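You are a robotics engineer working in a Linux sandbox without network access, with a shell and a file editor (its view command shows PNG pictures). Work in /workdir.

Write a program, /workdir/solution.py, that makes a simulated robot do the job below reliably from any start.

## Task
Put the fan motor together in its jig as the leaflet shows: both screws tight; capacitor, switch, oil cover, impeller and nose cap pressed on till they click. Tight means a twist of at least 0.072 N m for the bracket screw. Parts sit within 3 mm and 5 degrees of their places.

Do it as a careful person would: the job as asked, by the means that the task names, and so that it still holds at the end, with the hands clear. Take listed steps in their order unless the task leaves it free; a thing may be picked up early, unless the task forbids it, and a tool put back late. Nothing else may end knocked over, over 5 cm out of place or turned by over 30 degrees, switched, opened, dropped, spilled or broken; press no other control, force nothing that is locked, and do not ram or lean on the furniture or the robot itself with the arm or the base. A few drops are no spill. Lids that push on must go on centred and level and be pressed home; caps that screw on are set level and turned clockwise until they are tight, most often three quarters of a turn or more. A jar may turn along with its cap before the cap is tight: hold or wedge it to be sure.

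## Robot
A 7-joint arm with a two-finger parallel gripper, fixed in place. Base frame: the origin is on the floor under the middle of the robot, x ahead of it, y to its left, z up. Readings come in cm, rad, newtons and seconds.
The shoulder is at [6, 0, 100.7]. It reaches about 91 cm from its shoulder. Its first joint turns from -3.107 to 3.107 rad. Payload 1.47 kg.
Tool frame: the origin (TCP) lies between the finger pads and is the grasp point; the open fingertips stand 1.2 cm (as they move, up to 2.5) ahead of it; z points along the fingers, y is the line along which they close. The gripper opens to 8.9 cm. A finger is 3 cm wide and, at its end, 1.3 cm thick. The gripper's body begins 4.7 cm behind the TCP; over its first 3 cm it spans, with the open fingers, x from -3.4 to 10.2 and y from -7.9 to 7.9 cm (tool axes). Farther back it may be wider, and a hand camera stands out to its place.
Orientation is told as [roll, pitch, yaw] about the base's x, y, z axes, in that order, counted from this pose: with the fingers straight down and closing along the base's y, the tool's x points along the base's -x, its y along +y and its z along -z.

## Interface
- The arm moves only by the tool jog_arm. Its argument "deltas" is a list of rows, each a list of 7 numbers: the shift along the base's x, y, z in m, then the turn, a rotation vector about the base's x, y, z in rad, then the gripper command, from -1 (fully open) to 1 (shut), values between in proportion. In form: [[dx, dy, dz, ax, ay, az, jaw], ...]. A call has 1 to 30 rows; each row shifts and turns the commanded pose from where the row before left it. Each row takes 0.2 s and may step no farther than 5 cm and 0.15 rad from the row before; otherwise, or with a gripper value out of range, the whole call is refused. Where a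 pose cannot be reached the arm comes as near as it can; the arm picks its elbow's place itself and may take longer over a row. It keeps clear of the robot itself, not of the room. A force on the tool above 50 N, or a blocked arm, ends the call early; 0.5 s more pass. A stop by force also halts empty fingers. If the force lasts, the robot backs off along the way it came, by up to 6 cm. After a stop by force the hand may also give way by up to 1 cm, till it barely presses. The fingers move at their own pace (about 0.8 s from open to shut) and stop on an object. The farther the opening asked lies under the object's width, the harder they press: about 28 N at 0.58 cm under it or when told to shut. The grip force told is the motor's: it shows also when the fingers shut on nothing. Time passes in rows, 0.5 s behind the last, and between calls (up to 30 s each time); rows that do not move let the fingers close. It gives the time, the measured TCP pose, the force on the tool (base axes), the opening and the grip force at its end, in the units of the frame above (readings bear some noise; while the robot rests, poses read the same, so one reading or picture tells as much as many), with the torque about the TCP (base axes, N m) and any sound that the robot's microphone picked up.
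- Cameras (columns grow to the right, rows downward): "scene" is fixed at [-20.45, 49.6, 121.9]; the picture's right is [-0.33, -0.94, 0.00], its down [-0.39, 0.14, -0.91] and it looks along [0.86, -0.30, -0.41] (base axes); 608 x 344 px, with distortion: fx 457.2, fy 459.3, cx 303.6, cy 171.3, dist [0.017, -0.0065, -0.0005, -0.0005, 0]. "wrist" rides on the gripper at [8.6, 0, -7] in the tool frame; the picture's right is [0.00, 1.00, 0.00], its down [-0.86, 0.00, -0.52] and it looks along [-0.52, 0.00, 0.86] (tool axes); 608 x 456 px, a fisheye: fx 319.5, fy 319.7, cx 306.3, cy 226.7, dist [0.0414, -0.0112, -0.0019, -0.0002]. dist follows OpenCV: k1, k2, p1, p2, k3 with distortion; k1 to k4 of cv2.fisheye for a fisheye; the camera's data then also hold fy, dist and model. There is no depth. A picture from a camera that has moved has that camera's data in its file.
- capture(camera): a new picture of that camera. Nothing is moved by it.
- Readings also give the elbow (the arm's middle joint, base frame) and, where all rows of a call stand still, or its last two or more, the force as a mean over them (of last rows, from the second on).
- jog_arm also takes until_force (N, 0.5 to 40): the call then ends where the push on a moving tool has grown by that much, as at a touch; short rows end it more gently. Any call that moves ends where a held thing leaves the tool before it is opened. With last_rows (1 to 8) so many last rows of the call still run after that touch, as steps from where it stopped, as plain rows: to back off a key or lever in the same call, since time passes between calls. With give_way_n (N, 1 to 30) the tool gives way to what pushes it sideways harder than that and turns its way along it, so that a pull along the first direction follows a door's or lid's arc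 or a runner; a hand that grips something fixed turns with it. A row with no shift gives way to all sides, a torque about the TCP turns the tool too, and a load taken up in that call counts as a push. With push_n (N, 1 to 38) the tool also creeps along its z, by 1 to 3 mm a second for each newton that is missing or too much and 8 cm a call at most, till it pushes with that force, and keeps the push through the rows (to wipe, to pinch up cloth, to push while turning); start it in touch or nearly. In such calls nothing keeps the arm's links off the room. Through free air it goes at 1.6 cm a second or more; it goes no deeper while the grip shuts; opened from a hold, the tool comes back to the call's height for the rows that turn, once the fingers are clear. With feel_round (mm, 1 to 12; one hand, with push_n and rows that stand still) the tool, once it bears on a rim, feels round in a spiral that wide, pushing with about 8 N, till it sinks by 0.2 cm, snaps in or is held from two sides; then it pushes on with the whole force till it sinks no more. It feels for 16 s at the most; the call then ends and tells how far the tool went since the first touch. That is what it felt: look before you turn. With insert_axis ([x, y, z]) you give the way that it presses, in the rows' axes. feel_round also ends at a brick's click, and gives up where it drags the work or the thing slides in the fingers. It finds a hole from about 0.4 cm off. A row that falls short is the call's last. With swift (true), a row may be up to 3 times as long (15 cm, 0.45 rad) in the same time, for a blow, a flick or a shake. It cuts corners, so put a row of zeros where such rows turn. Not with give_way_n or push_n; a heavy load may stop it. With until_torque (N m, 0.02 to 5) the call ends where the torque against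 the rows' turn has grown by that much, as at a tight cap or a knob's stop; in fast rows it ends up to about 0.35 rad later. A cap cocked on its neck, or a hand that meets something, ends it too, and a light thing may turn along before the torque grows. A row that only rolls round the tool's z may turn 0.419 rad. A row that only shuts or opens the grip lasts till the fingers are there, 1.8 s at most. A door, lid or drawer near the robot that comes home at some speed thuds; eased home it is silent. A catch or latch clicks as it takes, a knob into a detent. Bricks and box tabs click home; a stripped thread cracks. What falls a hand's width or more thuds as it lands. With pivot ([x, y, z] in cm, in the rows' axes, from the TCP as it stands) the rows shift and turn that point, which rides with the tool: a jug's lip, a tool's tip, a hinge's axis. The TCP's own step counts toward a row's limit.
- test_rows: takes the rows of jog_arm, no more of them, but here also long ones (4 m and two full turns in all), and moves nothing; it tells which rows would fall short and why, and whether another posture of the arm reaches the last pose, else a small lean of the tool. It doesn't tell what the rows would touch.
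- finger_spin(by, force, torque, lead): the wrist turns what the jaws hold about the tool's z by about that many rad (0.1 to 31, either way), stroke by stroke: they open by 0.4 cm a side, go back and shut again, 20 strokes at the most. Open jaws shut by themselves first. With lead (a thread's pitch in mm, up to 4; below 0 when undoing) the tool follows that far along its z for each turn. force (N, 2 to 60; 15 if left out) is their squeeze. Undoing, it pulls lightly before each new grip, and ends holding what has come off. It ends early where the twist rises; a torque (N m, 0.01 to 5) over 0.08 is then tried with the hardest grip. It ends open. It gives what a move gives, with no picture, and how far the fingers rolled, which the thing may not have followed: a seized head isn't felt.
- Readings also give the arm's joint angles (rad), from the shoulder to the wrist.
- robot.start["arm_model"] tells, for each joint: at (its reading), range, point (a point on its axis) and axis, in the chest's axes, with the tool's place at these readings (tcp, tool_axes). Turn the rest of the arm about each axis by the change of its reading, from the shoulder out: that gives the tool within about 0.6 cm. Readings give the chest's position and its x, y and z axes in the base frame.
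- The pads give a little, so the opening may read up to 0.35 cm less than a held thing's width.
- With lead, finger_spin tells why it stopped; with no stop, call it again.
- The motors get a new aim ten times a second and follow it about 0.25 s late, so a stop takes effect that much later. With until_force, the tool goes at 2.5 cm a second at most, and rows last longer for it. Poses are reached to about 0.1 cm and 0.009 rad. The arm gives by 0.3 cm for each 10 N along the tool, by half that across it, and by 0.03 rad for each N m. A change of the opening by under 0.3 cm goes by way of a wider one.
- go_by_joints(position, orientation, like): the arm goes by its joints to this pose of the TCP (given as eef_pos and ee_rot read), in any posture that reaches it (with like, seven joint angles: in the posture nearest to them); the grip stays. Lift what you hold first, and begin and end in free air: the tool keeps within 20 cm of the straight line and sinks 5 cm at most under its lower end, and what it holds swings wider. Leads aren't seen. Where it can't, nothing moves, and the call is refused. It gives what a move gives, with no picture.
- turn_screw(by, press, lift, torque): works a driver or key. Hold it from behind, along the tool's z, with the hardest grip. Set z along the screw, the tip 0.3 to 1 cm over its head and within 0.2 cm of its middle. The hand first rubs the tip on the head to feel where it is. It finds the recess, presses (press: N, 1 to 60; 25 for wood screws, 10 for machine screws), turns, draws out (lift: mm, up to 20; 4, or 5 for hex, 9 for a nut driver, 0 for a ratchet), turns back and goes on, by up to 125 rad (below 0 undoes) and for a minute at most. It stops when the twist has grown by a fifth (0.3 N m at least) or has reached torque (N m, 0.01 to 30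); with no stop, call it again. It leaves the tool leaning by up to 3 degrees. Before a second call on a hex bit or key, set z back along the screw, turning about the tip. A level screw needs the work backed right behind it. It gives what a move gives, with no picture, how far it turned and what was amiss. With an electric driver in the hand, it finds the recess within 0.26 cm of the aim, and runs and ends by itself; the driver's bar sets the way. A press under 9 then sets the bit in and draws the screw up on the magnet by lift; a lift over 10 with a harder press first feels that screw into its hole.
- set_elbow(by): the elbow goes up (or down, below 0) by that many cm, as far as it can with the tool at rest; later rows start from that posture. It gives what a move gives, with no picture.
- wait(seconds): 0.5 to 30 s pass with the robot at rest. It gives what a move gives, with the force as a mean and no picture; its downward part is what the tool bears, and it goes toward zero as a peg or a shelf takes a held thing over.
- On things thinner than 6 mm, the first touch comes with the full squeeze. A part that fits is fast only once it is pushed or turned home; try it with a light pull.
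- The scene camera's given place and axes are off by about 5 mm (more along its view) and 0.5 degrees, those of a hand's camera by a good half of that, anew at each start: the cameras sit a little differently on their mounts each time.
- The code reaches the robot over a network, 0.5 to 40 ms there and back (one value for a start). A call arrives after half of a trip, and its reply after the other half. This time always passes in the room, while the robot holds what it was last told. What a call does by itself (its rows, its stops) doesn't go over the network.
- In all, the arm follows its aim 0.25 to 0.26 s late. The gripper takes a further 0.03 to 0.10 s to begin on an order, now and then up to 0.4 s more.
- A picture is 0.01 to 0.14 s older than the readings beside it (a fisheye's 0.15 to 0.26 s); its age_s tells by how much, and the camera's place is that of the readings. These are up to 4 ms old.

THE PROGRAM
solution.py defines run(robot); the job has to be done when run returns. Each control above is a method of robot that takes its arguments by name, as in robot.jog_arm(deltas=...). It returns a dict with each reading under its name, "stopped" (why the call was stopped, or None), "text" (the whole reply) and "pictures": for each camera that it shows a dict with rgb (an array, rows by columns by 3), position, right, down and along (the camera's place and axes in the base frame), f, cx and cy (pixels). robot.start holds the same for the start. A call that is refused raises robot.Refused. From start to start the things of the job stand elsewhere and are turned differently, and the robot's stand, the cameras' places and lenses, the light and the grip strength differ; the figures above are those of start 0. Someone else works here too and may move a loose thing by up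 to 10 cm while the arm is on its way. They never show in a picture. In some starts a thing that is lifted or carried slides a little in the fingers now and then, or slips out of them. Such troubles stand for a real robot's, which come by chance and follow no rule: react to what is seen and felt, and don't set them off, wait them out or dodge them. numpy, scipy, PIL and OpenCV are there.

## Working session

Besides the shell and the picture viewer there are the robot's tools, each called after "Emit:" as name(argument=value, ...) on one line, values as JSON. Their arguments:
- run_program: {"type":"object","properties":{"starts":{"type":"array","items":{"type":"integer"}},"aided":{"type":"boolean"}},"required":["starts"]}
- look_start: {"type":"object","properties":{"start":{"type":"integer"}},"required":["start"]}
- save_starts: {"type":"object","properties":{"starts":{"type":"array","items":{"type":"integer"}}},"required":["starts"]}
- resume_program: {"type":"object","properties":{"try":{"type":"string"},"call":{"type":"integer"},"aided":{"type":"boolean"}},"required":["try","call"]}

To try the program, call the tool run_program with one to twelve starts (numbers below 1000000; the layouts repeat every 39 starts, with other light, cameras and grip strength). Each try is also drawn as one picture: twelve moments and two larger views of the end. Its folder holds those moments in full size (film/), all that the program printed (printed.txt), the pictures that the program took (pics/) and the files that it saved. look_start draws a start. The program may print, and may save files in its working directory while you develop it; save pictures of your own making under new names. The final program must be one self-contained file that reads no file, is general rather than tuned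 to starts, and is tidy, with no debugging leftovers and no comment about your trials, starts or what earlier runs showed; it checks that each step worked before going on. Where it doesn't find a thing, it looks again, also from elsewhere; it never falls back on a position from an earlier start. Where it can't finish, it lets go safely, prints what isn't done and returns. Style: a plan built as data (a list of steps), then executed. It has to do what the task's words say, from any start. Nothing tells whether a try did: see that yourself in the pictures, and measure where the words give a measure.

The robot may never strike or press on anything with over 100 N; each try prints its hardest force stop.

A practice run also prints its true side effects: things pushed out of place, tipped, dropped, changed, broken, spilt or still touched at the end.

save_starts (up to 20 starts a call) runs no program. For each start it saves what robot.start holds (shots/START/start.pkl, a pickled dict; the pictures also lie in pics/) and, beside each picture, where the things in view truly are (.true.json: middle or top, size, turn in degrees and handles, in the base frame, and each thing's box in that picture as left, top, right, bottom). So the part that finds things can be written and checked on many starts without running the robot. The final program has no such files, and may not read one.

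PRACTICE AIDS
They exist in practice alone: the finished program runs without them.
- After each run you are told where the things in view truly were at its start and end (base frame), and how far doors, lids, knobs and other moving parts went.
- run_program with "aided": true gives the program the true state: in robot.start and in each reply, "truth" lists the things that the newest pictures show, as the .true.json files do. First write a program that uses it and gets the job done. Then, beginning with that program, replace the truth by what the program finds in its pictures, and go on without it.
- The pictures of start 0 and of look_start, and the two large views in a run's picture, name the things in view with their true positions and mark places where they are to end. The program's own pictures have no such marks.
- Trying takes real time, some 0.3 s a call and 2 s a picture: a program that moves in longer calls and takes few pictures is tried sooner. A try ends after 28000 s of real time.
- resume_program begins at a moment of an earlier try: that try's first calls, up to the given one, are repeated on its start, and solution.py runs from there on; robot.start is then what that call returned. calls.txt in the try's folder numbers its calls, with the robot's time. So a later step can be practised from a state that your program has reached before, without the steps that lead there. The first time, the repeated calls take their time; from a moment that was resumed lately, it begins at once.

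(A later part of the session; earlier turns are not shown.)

```bash
cd /workdir; wc -l src/*.py; cat dev/ed.py; cat dev/build.sh
```

```text
   262 src/10_geometry.py
   120 src/20_kit.py
   207 src/30_arm.py
    58 src/35_relief.py
   133 src/40_view.py
   150 src/50_fit.py
   193 src/55_find.py
   245 src/60_grips.py
   260 src/70_cell.py
   559 src/80_work.py
    33 src/90_plan.py
  2220 total
def sub(f,a,b,n=1):
    f='/workdir/src/'+[x for x in __import__('os').listdir('/workdir/src') if x.startswith(f)][0] if len(f)==2 else f
    s=open(f).read(); assert s.count(a)>=1,(f,a); assert n==0 or s.count(a)==n,(f,a,s.count(a)); open(f,'w').write(s.replace(a,b))
def cut(f,a,b,new):
    f='/workdir/src/'+[x for x in __import__('os').listdir('/workdir/src') if x.startswith(f)][0] if len(f)==2 else f
    s=open(f).read(); assert s.count(a)==1,(a,s.count(a)); i=s.index(a); j=s.index(b,i+1) if b else len(s); open(f,'w').write(s[:i]+new+s[j:])
#!/bin/bash
cd /workdir; if [ "$1" = final ]; then cat src/*.py > solution.py; else cat src/*.py dev/tail.py > solution.py; fi; python -c "import solution" && wc -l solution.py
```

```bash
cd /workdir; cat src/70_cell.py
```

```text
# ---------------------------------------------------------------- looking and getting about

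# Views of the whole bench: the spot in the jig's axes, the distance, and the hand's bearing and tilt in degrees.
SURVEY = [((u, v), 28, 90, 20) for u, v in ((-21, -2), (-7, -2), (7, -2), (21, -2), (21, 15), (7, 15), (-7, 15), (-21, 15))]
SURVEY += [((3, 3), 25, 180, 0), ((14, 5), 25, 0, 10), ((3, 3), 25, 90, 50)]
WHOLE_BENCH = (-33, 32.5, -14, 28)
WIDE_BERTH = 1.2


class Cell:
    """What is known of the bench and of the things on it."""

    def __init__(self, robot):
        self.arm, self.chance = Arm(robot), np.random.default_rng(0)
        self.mount, self.green, self.room = np.eye(4), None, None
        self.things, self.fitted, self.reliefs = {}, [], {}
        self.seen = []                          # the views of the last close look
        self.held, self.hold = None, None       # the thing in the hand, and its pose in the tool's axes

    @property
    def bench(self):
        return self.room.bench

    @property
    def loose(self):
        return [t for t in self.things.values() if t.name in LOOSE and t not in self.fitted and t is not self.held]

    def others(self, *without):
        return [t for t in self.things.values() if t not in without and t is not self.held]

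    def relief(self, *without):
        """The heights of all that is known, but for some things and the one in the hand."""
        things = self.others(*without)
        key = id(self.room), b"".join(thing.pose.tobytes() for thing in things)
        if key not in self.reliefs:
            self.reliefs = {**dict(list(self.reliefs.items())[-3:]), key: self.room.adding(things)}
        return self.reliefs[key]

    # ---- getting about

    def clear(self, tools, joints, margin):
        """Which of the arm's poses keep a margin from everything? With a wide one, an empty hand also
        clears whatever may have been moved into its way."""
        points, relief = hand_points(round(self.arm.opening, 1))[::2], self.relief()
        if self.held:
            points = np.r_[points, apply(self.hold, self.held.kind.shape.skin(0.5))]
        free = relief.headroom(tools, points, margin) > margin
        free &= relief.headroom(np.eye(4), self.arm.chain.link_points(joints), 0.4) > 0.3
        if margin >= WIDE_BERTH and not self.held:
            tallest = max([apply(t.pose, t.kind.shape.skin(0.5))[:, 2].max() for t in self.loose] + [TABLE])
            floor = tallest + 0.7 if "rotor" in self.things else TABLE + 12
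            free &= apply(tools, points[::4])[..., 2].min(1) > floor
        return free

    def lifts(self, tool, joints, margin):
        """Free poses that a straight move from a pose reaches, upward, inward and more upright: (cost, pose, joints)."""
        lean = turn_between(np.eye(3), shortest_turn(tool[:3, 2], -EZ))
        rightings = [0, 0.25, 0.5] if norm(lean) > 0.4 and joints[5] > 0.6 else [0]
        rise, pull, right = lattice([0, 1.5, 3.5, 6, 9, 13, 18, 24], [0, 2.5, 7], rightings).T
        inward = unit((apply(self.bench, (-2, -12, 0)) - tool[:3, 3]) * (1, 1, 0))
        tools = pose(tool[:3, 3] + np.outer(rise, EZ) + np.outer(pull, inward), turn(np.outer(right, lean)) @ tool[:3, :3])
        angles, fair = self.arm.chain.solve(tools, joints)
        fair &= self.arm.chain.leeway(angles) > 0.15
        angles[0], fair[0] = joints, True
        fair &= (np.abs(angles - joints).max(1) < 1.2) & self.clear(tools, angles, margin)
        for i in np.flatnonzero(fair & (pull + right > 0)):
            shares = fractions(rise[i] + pull[i] + 10 * right[i], 0.7)
            fair[i] = self.clear(between(tool, tools[i], shares), joints + np.outer(shares, angles[i] - joints), 0.1).all()
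        return [(rise[i] + 1.5 * pull[i] + 16 * right[i], tools[i], angles[i]) for i in np.flatnonzero(fair)]

    def swing_is_clear(self, start, end, margin):
        joints = np.linspace(start, end, 3 + int(np.abs(end - start).max() / 0.04))
        tools = self.arm.chain.forward(joints)[0]
        return self.clear(tools[::4], joints[::4], margin).all() and self.clear(tools, joints, margin).all()

    def route(self, start, goal, margin=WIDE_BERTH):
        """The lowest way between two poses of the arm: where it leaves the one, and comes down to the other."""
        ways = sorted(product(self.lifts(*start, margin), self.lifts(*goal, margin)), key=lambda way: way[0][0] + way[1][0])
        return next(((up, down) for up, down in ways[:150] if self.swing_is_clear(up[2], down[2], margin)), None)

    def next_leg(self, goal):
        """The first leg of a way to a goal, direct or by a place high over the bench, and whether it is the last."""
        here = self.arm.aim, self.arm.joints
        hubs = self.bench @ pose([(-2, -6, 22), (-8, -12, 30)], aimed(90 * DEG, 0.0))
        for margin in (WIDE_BERTH, 0.6):
            if leg := self.route(here, goal, margin):
                return leg, margin, True
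            for hub in zip(hubs, self.arm.chain.solve(hubs)[0]):
                if self.route(hub, goal, margin) and (leg := self.route(here, hub, margin)):
                    return leg, margin, False
        raise NoWay("there is no free way to a pose")

    def travel(self, goal):
        """Goes to a pose, over all that stands between."""
        arm = self.arm
        (joints,), (reached,) = arm.chain.solve(goal[None])
        for _ in range(5 * reached):
            ((rise, up, _), (_, down, angles)), margin, last = self.next_leg((goal, joints))
            if rise:
                arm.jog(up, 2.0)
            if self.swing_is_clear(arm.joints, angles, margin - 0.4):
                arm.swing(down, angles)
                if last and not np.allclose(goal, arm.aim) and arm.jog(goal, 0.5, until_force=6):
                    raise Trouble("the hand met something on its way down")
                if last:
                    return
        raise NoWay("a pose is out of reach")

    def leave_door(self):
        """Turns the whole arm away from the door till it has room."""
        joints = self.arm.joints + np.outer(np.arange(0, 0.8, 0.1), np.eye(7)[0])
        tools = self.arm.chain.forward(joints)[0]
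        points = np.concatenate([apply(tools, hand_points(WIDE_OPEN)), self.arm.chain.link_points(joints)], 1)
        if turned := apply(inverse(self.bench), points)[..., 0].max(1).clip(BENCH_RIGHT - 8).argmin():
            self.arm.swing(tools[turned], joints[turned])

    # ---- looking

    def view(self):
        view = View(self.arm.picture(), self.arm.tool, self.arm.opening, self.mount)
        if self.green is not None:
            view.paint(self.bench, self.green, self.room.leaflet)
        return view

    def look_at(self, point, distance, manner=None, unlike=(), without=()):
        """A view of a point: in a manner (bearing, tilt), or else aslant and unlike some other views."""
        bearing, tilt, further = lattice(np.arange(24) * 15 * DEG, np.arange(-25, 66, 15) * DEG, [1, 1.15, 1.35, 1.6]).T
        axes = aimed(bearing + heading(self.bench), tilt)
        rays = axes @ LENS[:3, :3] @ unit([0, -0.2, 1])
        tools = pose(point - rays * (distance * further)[:, None] - axes @ LENS[:3, 3], axes)
        if manner:
            costs = np.abs(wrap(bearing - manner[0] * DEG)) + 2 * np.abs(tilt - manner[1] * DEG)
        else:
            sight = point + 0.3 * EZ - rays[:, None] * np.arange(0.6, 14, 0.3)[:, None]
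            costs = 1.5 * np.abs(np.arccos(-rays[:, 2]) - 30 * DEG) + 0.3 * np.abs(tilt)
            costs += 2 * (self.relief(*without).headroom(np.eye(4), sight, 0.3) < 0)
            u, v, _ = apply(inverse(self.bench), point - rays * (point[2] + 1.5 - TABLE) / rays[:, 2:].clip(None, -0.1)).T
            costs += 0.8 * (np.maximum(u - BENCH_RIGHT, BENCH_FRONT - v) + 1).clip(0, 1.5)
            costs += sum(5 * (rays @ unit(point - view.eye) - 0.72).clip(0) for view in unlike)
        joints, strain = self.arm.chain.strains(tools)
        costs += 3 * (further - 1) + 0.08 * np.abs(joints - self.arm.joints).max(1) + 0.4 * strain
        order = np.argsort(costs)[:np.isfinite(costs).sum()]
        order, here = order[self.clear(tools[order], joints[order], 1.6)], (self.arm.aim, self.arm.joints)
        for i in [next((i for i in order[:3] if self.route(here, (tools[i], joints[i]))), None), *order[:20:4]]:
            if i is not None:
                with suppress(NoWay):
                    self.travel(tools[i])
                    return self.view()
        raise Trouble("a spot cannot be looked at")

    def look_round(self, point, distance, count=2, without=()):
        views = []
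        for _ in range(count):
            views.append(self.look_at(point, distance, unlike=views, without=without))
        return views

    def survey(self, turned=0):
        return [self.look_at(apply(self.bench, (*spot, 0)), distance, (bearing + turned, tilt))
                for spot, distance, bearing, tilt in SURVEY]

    def learn_bench(self):
        """Finds the bench, its fixtures and the leaflet, and the hand camera's true place. Returns the views."""
        shoulder, leaflet = self.arm.chain.shoulder, (25, 0, 0)
        bench, _ = find_bench([View(self.arm.picture("scene"))], np.zeros(2), 85, 1.0, np.arange(0, 360, 3) * DEG)
        self.room, views = Relief.of_room(bench, shoulder, leaflet, doubt=1), []
        self.leave_door()
        for half, looks in ((8, lambda: [self.look_at(apply(self.bench, (2, 0, 0)), 36, (90, 20))]), (2, self.survey)):
            views += looks()
            yaws = heading(bench) + np.arange(-6, 7) * half * 0.2 * DEG
            bench, match = find_bench(views, bench[:2, 3], half, 0.4, yaws)
            if match < 1:
                raise Trouble("the jig is not to be seen")
            self.room = Relief.of_room(bench, shoulder, leaflet, doubt=1.5)
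        fixtures = [Thing(name, kind, bench @ pose((*place, 0))) for name, (kind, place) in FIXTURES.items()]
        for fixture in fixtures:
            fit([fixture], views, fixtures, (1, 1, 0, 0, 0, 0.1), (8, 6, 6, 4, 4, 3))
        for _ in range(5):
            before, self.mount = self.mount, calibrate(fixtures, views, fixtures, self.mount, (4, 3, 2, 2, 1.5, 1))
            if np.abs(self.mount - before).max() < 0.01:
                break
        self.things, bench = {fixture.name: fixture for fixture in fixtures}, fixtures[0].pose
        self.green = bench_green(views, bench)
        self.room = Relief.of_room(bench, shoulder, find_leaflet(views, bench, self.green))
        for view in views:
            view.paint(bench, self.green, self.room.leaflet)
        return views

    # ---- finding

    def ground(self, thing=None):
        """What loose things may rest on."""
        firm = [t for t in self.others(thing) if t.name in FIXTURES or t in self.fitted]
        return Relief(self.bench, self.room.leaflet).adding(firm)

    def area_round(self, point, radius):
        u, v, _ = apply(inverse(self.bench), point)
        return u - radius, u + radius, v - radius, v + radius

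    def candidates(self, name, views, area):
        """Where a thing may be: the best fit at each of several places, the best first."""
        old, places = self.things.get(name), []
        for score, thing in find(name, LOOSE[name], views, self.others(old), self.ground(old), area, self.chance):
            if all(norm(thing.middle - other.middle) > 1.5 for _, other in places):
                places.append((score, thing))
        return places

    def take_stock(self, views):
        """Finds the loose things: first those that are plain to see, then the rest by a closer look."""
        for name in LOOSE:
            found = self.candidates(name, views, WHOLE_BENCH)
            best, rival = [*(score for score, _ in found), 0, 0][:2]
            if best > (0.36 if LOOSE[name] is SCREW else min(SURE, max(0.13, 2 * rival))):
                self.things[name] = found[0][1]
        for name in LOOSE:
            if name not in self.things:
                self.search(name, views, WHOLE_BENCH)

    def examine(self, thing):
        """Looks closely where a thing is thought to be, from more sides while in doubt, and fits it anew.
        Tells whether it is there."""
        known, best = self.things.get(thing.name), thing
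        distance = 13 + 1.2 * thing.kind.size
        views = self.look_round(thing.middle, distance, 1 + (thing.kind is SCREW), [known])
        while len(views) < 4:
            views.append(self.look_at(best.middle, distance, unlike=views, without=[known]))
            same = Thing(thing.name, thing.kind, best.pose)
            found = [(1.03 * settle(same, views, self.others(known), self.ground(known)), same)]
            found += self.candidates(thing.name, views, self.area_round(thing.middle, thing.kind.size + 2.5))
            score, best = max(found, key=first)
            if not 0.3 * SURE < score < SURE:
                break
        if score < (0.5 if thing.kind in (SCREW, SCREWDRIVER) else 0.65) * SURE:
            return False
        self.things.setdefault(thing.name, thing).pose = best.pose
        self.seen = views
        return True

    def search(self, name, views, area):
        """Examines the places in an area where a thing may be, till it is found."""
        return any(self.examine(thing) for _, thing in self.candidates(name, views, area)[:4])

    def locate(self, name):
        """Makes sure of where a thing is; if it has gone, looks round its place, then all over the bench."""
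        thing = self.things.get(name)
        if thing and (self.examine(thing) or self.search(name, self.look_round(thing.middle * (1, 1, 0) + TABLE * EZ, 28, 3),
                                                         self.area_round(thing.middle, 16))):
            return thing
        for turned in (-45, 45):
            if self.search(name, self.survey(turned), WHOLE_BENCH):
                return self.things[name]
        raise Trouble(f"the {name} is not to be found")

    def gone(self, thing, views):
        """Do the views show that a thing is not where it was?"""
        spots = apply(thing.pose, thing.kind.probes[0])
        views = [view for view in best_views(thing, views) if norm(view.eye - thing.middle) < 36
                 and len(view.unhidden(spots, self.others(thing))) > 0.5 * len(spots)]
        return bool(views) and colour_match(thing, views, self.others(thing)) < 0.13
```

```bash
cd /workdir; cat src/80_work.py | head -330
```

```text
# ---------------------------------------------------------------- handling parts

@dataclass(frozen=True)
class Stocktaking:
    """Finds the bench and the things on it."""

    def __str__(self):
        return "finding the parts"


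@dataclass(frozen=True)
class Fitting:
    """Puts a part on the motor. Its place is told from another part's axis and from the jig's plate."""
    part: str
    on: str
    place: tuple
    depth: float                # how far above its place it first meets the motor
    drop: float = 0.0           # how far above its place it is let go
    shaft: float = None         # down to this height it follows the rotor's shaft, however that leans
    finish: str = None          # "click" or "screw"
    snug: float = 0.0           # from this height above its place it takes a push
    straddle: float = 0.0       # the fingers' opening for pressing it

    def __str__(self):
        return f"fitting the {self.part}"


@dataclass(frozen=True)
class Aligning:
    """Turns a fitted part, by its hub, till it points along the foot bracket."""
    part: str
    hub: float                  # the hub's width
    height: float               # above this height over the part's foot the fingers have room

    def __str__(self):
        return f"aligning the {self.part}"


PLATE = TABLE + 1.2
SCREW_TRAVEL, HEAD, TIGHT = 0.5, 0.36, 0.08
STROKE, ASTRIDE = 90 * DEG, 1.7     # the hand's roll in one stroke on a screw, and its opening between strokes
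ROUNDS, STRONG_GRIP = (12, 9, 6, 3, 3, 6, 6, 9, 9), 23.5    # strokes between tries, and the squeeze that a try takes
PECKS = np.concatenate([np.zeros((2, 3))] + [radius * ring(np.arange(count) * step * DEG) for radius, count, step in
                                             ((0.06, 3, 120), (0.11, 6, 60), (0.18, 8, 135), (0.26, 9, 160))])


class Hands:
    """Takes parts, carries them and sets them down."""

    def __init__(self, cell):
        self.cell, self.arm = cell, cell.arm
        self.transfer, self.down = None, EZ     # how the part was taken, and which way was down in the tool's axes
        self.outline, self.width = None, 0.0    # its edges as the camera saw them then, and the fingers' opening

    def site(self, kind, place, without, fits=FITS):
        if kind.reversible and place[2, 2] < -0.5:
            place = place @ pose(kind.middle, turn(np.pi * EY)) @ pose(-kind.middle)
        return Site(kind, place, self.cell.relief(*without), self.arm.chain, fits)

    def pick(self, thing, transfer):
        """Takes a thing as a transfer tells, after a last look from just above it."""
        cell, arm, fit_, width = self.cell, self.arm, transfer.fits[0], transfer.grips.width
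        thing.pose, grip = transfer.poses[0], transfer.grip @ pose(fit_.aside * EY)
        arm.grip(fit_.opening(width))
        cell.travel(thing.pose @ grip @ pose(-2.5 * EZ))
        view = cell.view()
        share = fit([thing], [view], cell.others(thing), (0.04, 0.04, 0, 0, 0, 0.02), (5, 4, 3, 3), worth=6)
        if cell.gone(thing, [view]) or share < 0.28:
            raise Trouble(f"the {thing.name} has moved")
        goal = thing.pose @ grip
        if arm.jog(goal, 0.15, until_force=4) and norm(arm.tool[:3, 3] - goal[:3, 3]) > 0.15:
            raise Trouble(f"the fingers met something beside the {thing.name}")
        arm.trim(goal, 0.06, 2)
        hold = inverse(arm.tool) @ thing.pose
        hold[1, 3] = inverse(transfer.grip)[1, 3]
        arm.grip(0)
        if not width - 0.45 - 0.7 * transfer.grips.endwise < arm.opening < width + 0.2 or arm.opening < 0.12:
            raise Trouble(f"the fingers did not close on the {thing.name}")
        cell.held, cell.hold, self.transfer, self.down = thing, hold, transfer, -arm.tool[2, :3]
        view, gripped = cell.view(), Thing(thing.name, thing.kind, arm.tool @ hold)
        slack = (0.2 if fit_.aside else 0.07, 0.05, 0.04, 0, 0, 0.015)
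        fit([gripped], [view], cell.others(), slack, (6, 5, 4, 3, 3, 3), self.hold_axes(-EZ), self.pinch, 6)
        cell.hold, self.outline, self.width = inverse(arm.tool) @ gripped.pose, traced(gripped, view, cell.others()), arm.opening
        if arm.jog(shifted(arm.aim, 2.5 * EZ), 0.3, until_force=12):
            raise Trouble(f"the {thing.name} is stuck")
        if not self.check_hold():
            self.land(fit_.opening(width))
            raise Trouble(f"the {thing.name} has slipped in the fingers")

    @property
    def pinch(self):
        return apply(self.arm.tool, EZ * (fingertip(self.arm.opening) - 0.5))

    def hold_axes(self, down):
        across = self.arm.tool[:3, 1]
        down = unit(down - across * (down @ across))
        return np.c_[cross(across, down), across, down]

    def between_pads(self, thing):
        """Would the fingers hold a thing at its pose?"""
        opening = self.arm.opening
        x, y, z = apply(inverse(self.arm.tool) @ thing.pose, thing.kind.shape.skin(0.1)).T
        return ((np.abs(x) < 1.5) & (np.abs(y) > opening / 2 - 0.15) & (z < fingertip(opening) - 0.03)).any()

    def check_hold(self):
        """Looks how the part sits in the fingers: as it did, or slid down between them, or swung round.
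        Tells whether it is held well enough to be fitted."""
        cell, view = self.cell, self.cell.view()
        thing, tool = cell.held, self.arm.tool

        def tried(start, slack, down=-EZ, slide=0.0, twist=0.0):
            axes = self.hold_axes(down)
            trial = Thing(thing.name, thing.kind, nudged(start, np.r_[axes[:, 2] * slide, axes[:, 1] * twist], self.pinch),
                          self.outline)
            share = fit([trial], [view], cell.others(), slack, (5, 4, 3, 2, 2, 2), axes, self.pinch, 12)
            return share * (not (slide or twist) or self.between_pads(trial)), trial.pose

        place, slides = tool @ cell.hold, np.arange(0.2, min(3.2, thing.kind.size + 0.2), 0.35)
        steady = tried(place, (0.02, 0.02, 0.01, 0, 0, 0.005))[0], place
        slid = max((tried(place, (0.03, 0.03, 0.3, 0, 0, 0.01), *way)
                    for way in product((-EZ, tool[:3, :3] @ self.down), slides)), key=first)
        swung = max((tried(start, (0.1, 0.05, 0.3, 0.01, 0.2, 0.03), twist=twist)
                     for start, twist in product((place, slid[1]), (-0.5, -0.2, 0.2, 0.5))), key=first)
        share, place = slid if slid[0] > 1.2 * steady[0] else steady
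        straight = share > max(0.2, 0.65 * swung[0])
        if straight or swung[0] > 0.35:
            cell.hold, self.down = inverse(tool) @ (place if straight else swung[1]), -tool[2, :3]
        return straight and self.arm.opening > self.width - 0.25

    def height_over(self, place):
        return (self.arm.tool @ self.cell.hold)[2, 3] - place[2, 3]

    def let_go(self, opening):
        """Opens the fingers and draws them back."""
        cell, arm = self.cell, self.arm
        cell.held.pose, cell.held = arm.tool @ cell.hold, None
        arm.grip(opening)
        arm.jog(arm.aim @ pose(-2.5 * EZ), 0.5)

    def land(self, opening):
        """Lowers the held part till it bears, and lets it go."""
        arm, cell = self.arm, self.cell
        fall = cell.relief().headroom(arm.tool @ cell.hold, cell.held.kind.shape.skin(0.3))
        if fall > 0.7:
            arm.jog(shifted(arm.aim, (0.5 - fall) * EZ), 0.3, until_force=4)
        arm.jog(shifted(arm.aim, (TABLE - self.pinch[2]) * EZ), 0.08, until_force=2.5)
        self.let_go(opening)

    def set_down(self, goal, opening):
        """Sets the held part on the bench, with the tool at about a pose."""
        self.cell.travel(shifted(goal, 3 * EZ))
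        self.check_hold()
        self.land(opening)

    def set_aside(self):
        """Sets the held part down on a free stretch of the bench: as it can lie, or else as it is held."""
        cell = self.cell
        for grip, as_held in product((inverse(cell.hold), self.transfer.grip), (False, True)):
            grips, rests = self.transfer.grips.only(grip), [(self.arm.tool @ inverse(grip))[:3, :3]] if as_held else None
            for sites in spare_sites(cell.held.kind, cell.relief(), self.arm.chain, rests=rests):
                cost, which, fit_, site = min(((*site.best(grips, grips.way)[:, 0], site) for site in sites),
                                              key=first, default=(np.inf, 0, 0, None))
                if cost < np.inf:
                    return self.set_down(site.poses[int(which)] @ grip, FITS[int(fit_)].opening(grips.width))
        raise Trouble(f"there is no place to put the {cell.held.name} down")

    def push(self, force, depth):
        """Pushes down with a force, by a depth at most. Returns how far the hand sank."""
        before = self.arm.tool[2, 3]
        self.arm.jog(shifted(self.arm.aim, -EZ * (depth + 0.03 * force)), 0.06, until_force=force)
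        return before - self.arm.tool[2, 3]

    def lower(self, path, step):
        """Lowers the held part along a path of its poses, feeling round wherever it bears too early."""
        cell, arm, end, clicks = self.cell, self.arm, path[-1], self.arm.clicks
        tools = [place @ inverse(cell.hold) for place in path]
        if not step.drop:
            tools.append(shifted(tools[-1], -0.45 * EZ))
        heights = [tool[2, 3] for tool in tools][::-1]
        offset, centre, lowest, pecks = 0 * EZ, 0 * EZ, np.inf, 0
        arm.jog(tools[0], 0.3, until_force=4)
        arm.trim(tools[0])
        while pecks < len(PECKS):
            ahead = [tool for tool in tools if tool[2, 3] < arm.aim[2, 3] - 0.02]
            touched = any(arm.jog(shifted(tool, offset), 0.08, until_force=3) for tool in ahead)
            height = self.height_over(end)
            if step.snug and height < step.snug and arm.clicks == clicks:
                if self.push(9, height + 0.2) > 0.085 or height < 0.25 or step.shaft is not None:
                    if arm.clicks == clicks:
                        self.push(20, self.height_over(end) + 0.4)
                    if arm.clicks > clicks or step.shaft is not None:
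                        return
                    break
            if not touched or height < 0.17 or arm.clicks > clicks:
                return
            if height > step.depth + 0.6:
                break
            if height < lowest - 0.25:
                centre, lowest, pecks = offset, height, 0
            rise = 0.3 if step.snug else 0.18
            offset, pecks, z = centre + PECKS[pecks], pecks + 1, arm.tool[2, 3] + rise
            again = pose([np.interp(z, heights, [tool[i, 3] for tool in tools][::-1]) for i in (0, 1)] + [z], tools[0][:3, :3])
            arm.jog(shifted(arm.aim, rise * EZ))
            arm.jog(shifted(again, offset))
            arm.trim(shifted(again, offset), 0.035, 1)
        raise Trouble(f"the {step.part} does not go in")

    def upright_pose(self, point, opening, without, bearings):
        """A pose for the upright hand with its fingertips at a point, with the most room round it."""
        tools = pose(point + EZ * fingertip(opening), aimed(np.array(bearings), 0.0))
        joints, strain = self.arm.chain.strains(tools)
        room = sum(self.cell.relief(*without).headroom(tools, hand_points(opening), margin) > -0.25 for margin in (0, 0.3, 0.8))
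        merit = np.where(np.abs(joints[:, 6]) < 2.1, room - 0.2 * strain, -9)
        if merit.max() < 0.5:
            raise Trouble("the hand has no room over the motor")
        return tools[merit.argmax()]

    def press(self, thing, step, seat, clicks):
        """Presses a part home from above: once, and then harder till more than so many clicks have been heard."""
        arm, opening, skin = self.arm, step.straddle, thing.kind.shape.skin(0.1)
        top = apply(seat, EZ * skin[np.abs(skin[:, 1]) >= opening / 2, 2].max())
        bearings = heading(self.cell.things["foot bracket"].pose) + np.arange(4) * 90 * DEG
        goal = self.upright_pose(top, opening, [thing, self.cell.things["rotor"]][:1 + (not opening)], bearings)
        arm.grip(opening)
        self.cell.travel(shifted(goal, (thing.pose[2, 3] - seat[2, 3] + 1.5) * EZ))
        arm.trim(arm.aim)
        arm.jog(shifted(goal, -0.5 * EZ), 0.08, until_force=3)
        for force in (22, 30, 38):
            self.push(force, max(0, arm.tool[2, 3] - goal[2, 3]) + 0.3)
            arm.jog(shifted(arm.tool, 0.3 * EZ))
            if arm.clicks > clicks:
                break
        arm.jog(shifted(arm.aim, 2 * EZ))

    def feel(self, goal, opening):
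        """Brings the fingertips down near a pose till they touch. Returns how far above the pose's they are then."""
        arm = self.arm
        arm.grip(opening)
        arm.jog(shifted(goal, 0.4 * EZ), 0.3, until_force=3)
        if not arm.jog(shifted(goal, -0.7 * EZ), 0.05, until_force=2.5):
            raise Trouble("the fingertips feel nothing")
        return arm.tool[2, 3] - goal[2, 3] + fingertip(ASTRIDE) - fingertip(opening)

    def wind(self, middle, strokes):
        """Turns a screw by some strokes of the fingertips, and then tries it. Tells whether it resists as a tight
        one does, which a weak grip cannot feel; None if the fingers lost hold of it."""
        arm, resists = self.arm, None
        arm.jog(shifted(middle, 0.2 * EZ))
        with suppress(Slip):
            for count, rise in ((strokes, -0.02), (0, 0.02)):
                start = shifted(middle, rise * EZ) @ pose(yaw=-STROKE / 2)
                arm.grip(ASTRIDE)
                arm.jog(start)
                arm.trim(start)
                arm.ratchet(STROKE, count)
            arm.grip(0)
            if arm.opening > 0.3:
                strong = arm.reply["finger_force"] > STRONG_GRIP
                resists = arm.follow(start @ pose(yaw=np.linspace(0, STROKE, 5)[1:]), until_torque=TIGHT) and strong
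        arm.grip(ASTRIDE)
        arm.jog(shifted(arm.aim, 0.3 * EZ))
        arm.jog(shifted(middle, 1.5 * EZ))
        return resists

    def screw_in(self, screw):
        """Turns a screw in with the fingertips. Tells whether, with its head down, it has twice been felt to be tight."""
        cell, arm, bracket = self.cell, self.arm, self.cell.things["top bracket"]
        spot = np.r_[screw.pose[:2, 3], apply(bracket.pose, 1.33 * EZ)[2]]
        middle = self.upright_pose(spot, ASTRIDE, [screw], heading(bracket.pose) + np.array([0, np.pi]))
        arm.grip(ASTRIDE + 0.6)
        cell.travel(shifted(middle, 1.5 * EZ))
        rounds, tight = list(ROUNDS), 0
        for _ in range(2 * len(ROUNDS)):
            arm.trim(arm.aim)
            level = self.feel(middle, ASTRIDE + 0.6)
            if level > 0.35:
                raise Trouble(f"the fingers do not come down beside the {screw.name}")
            resists = self.wind(shifted(middle, level * EZ), 6 if tight else rounds[0])
            if resists is not None:
                rounds.pop(0)
            if resists is not False or not rounds:
                head = self.feel(shifted(middle, (level + 0.55) * EZ), 0.1) + 0.55
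                arm.jog(shifted(middle, 1.5 * EZ))
                if head < HEAD - 0.2:
                    raise Lost(f"the {screw.name} is not in its hole")
                down = head < HEAD + 0.12
                tight += bool(resists and down)
                if tight == 2 or (down and not rounds):
                    return tight == 2
                if not rounds:
                    break
        raise Trouble(f"the {screw.name} does not go down")

    def twirl(self, thing, step, angle):
        """Turns a part about the shaft by its hub."""
        arm, opening = self.arm, step.hub + 1.2
        spot = apply(thing.pose, step.height * EZ)
        goal = self.upright_pose(spot, step.hub, [thing], np.arange(12) * 30 * DEG)
        arm.grip(opening)
        self.cell.travel(shifted(goal, 0.3 * EZ))
        arm.trim(goal)
        arm.grip(step.hub - 0.3)
        arm.jog(goal @ pose(yaw=-angle), until_torque=0.3)
        arm.grip(opening)
        arm.jog(shifted(arm.aim, 4 * EZ))


# ---------------------------------------------------------------- the assembly

class Assembly:
    """Carries out steps, each till it is seen to be done."""

    def __init__(self, robot):
        self.cell = Cell(robot)
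        self.arm, self.hands = self.cell.arm, Hands(self.cell)
        self.shunned, self.fast = {}, set()         # grips that failed, and parts that have clicked or been screwed down
        self.clicks = 0                             # the clicks that were heard before the last part was put on

    def seat(self, step):
        things = self.cell.things
        yaw = heading(things["jig" if step.on == "jig" else "foot bracket"].pose)
        return pose((*things[step.on].pose[:2, 3], PLATE), yaw=yaw) @ pose(step.place)

    def path(self, step, axes):
        """A part's poses on its way down to where it is let go."""
        seat, heights = self.seat(step), [step.depth + 0.35, step.drop]
        if step.shaft is not None:
            heights[1:1] = [h for h in (step.shaft, step.shaft - 0.4) if h > step.drop]
```

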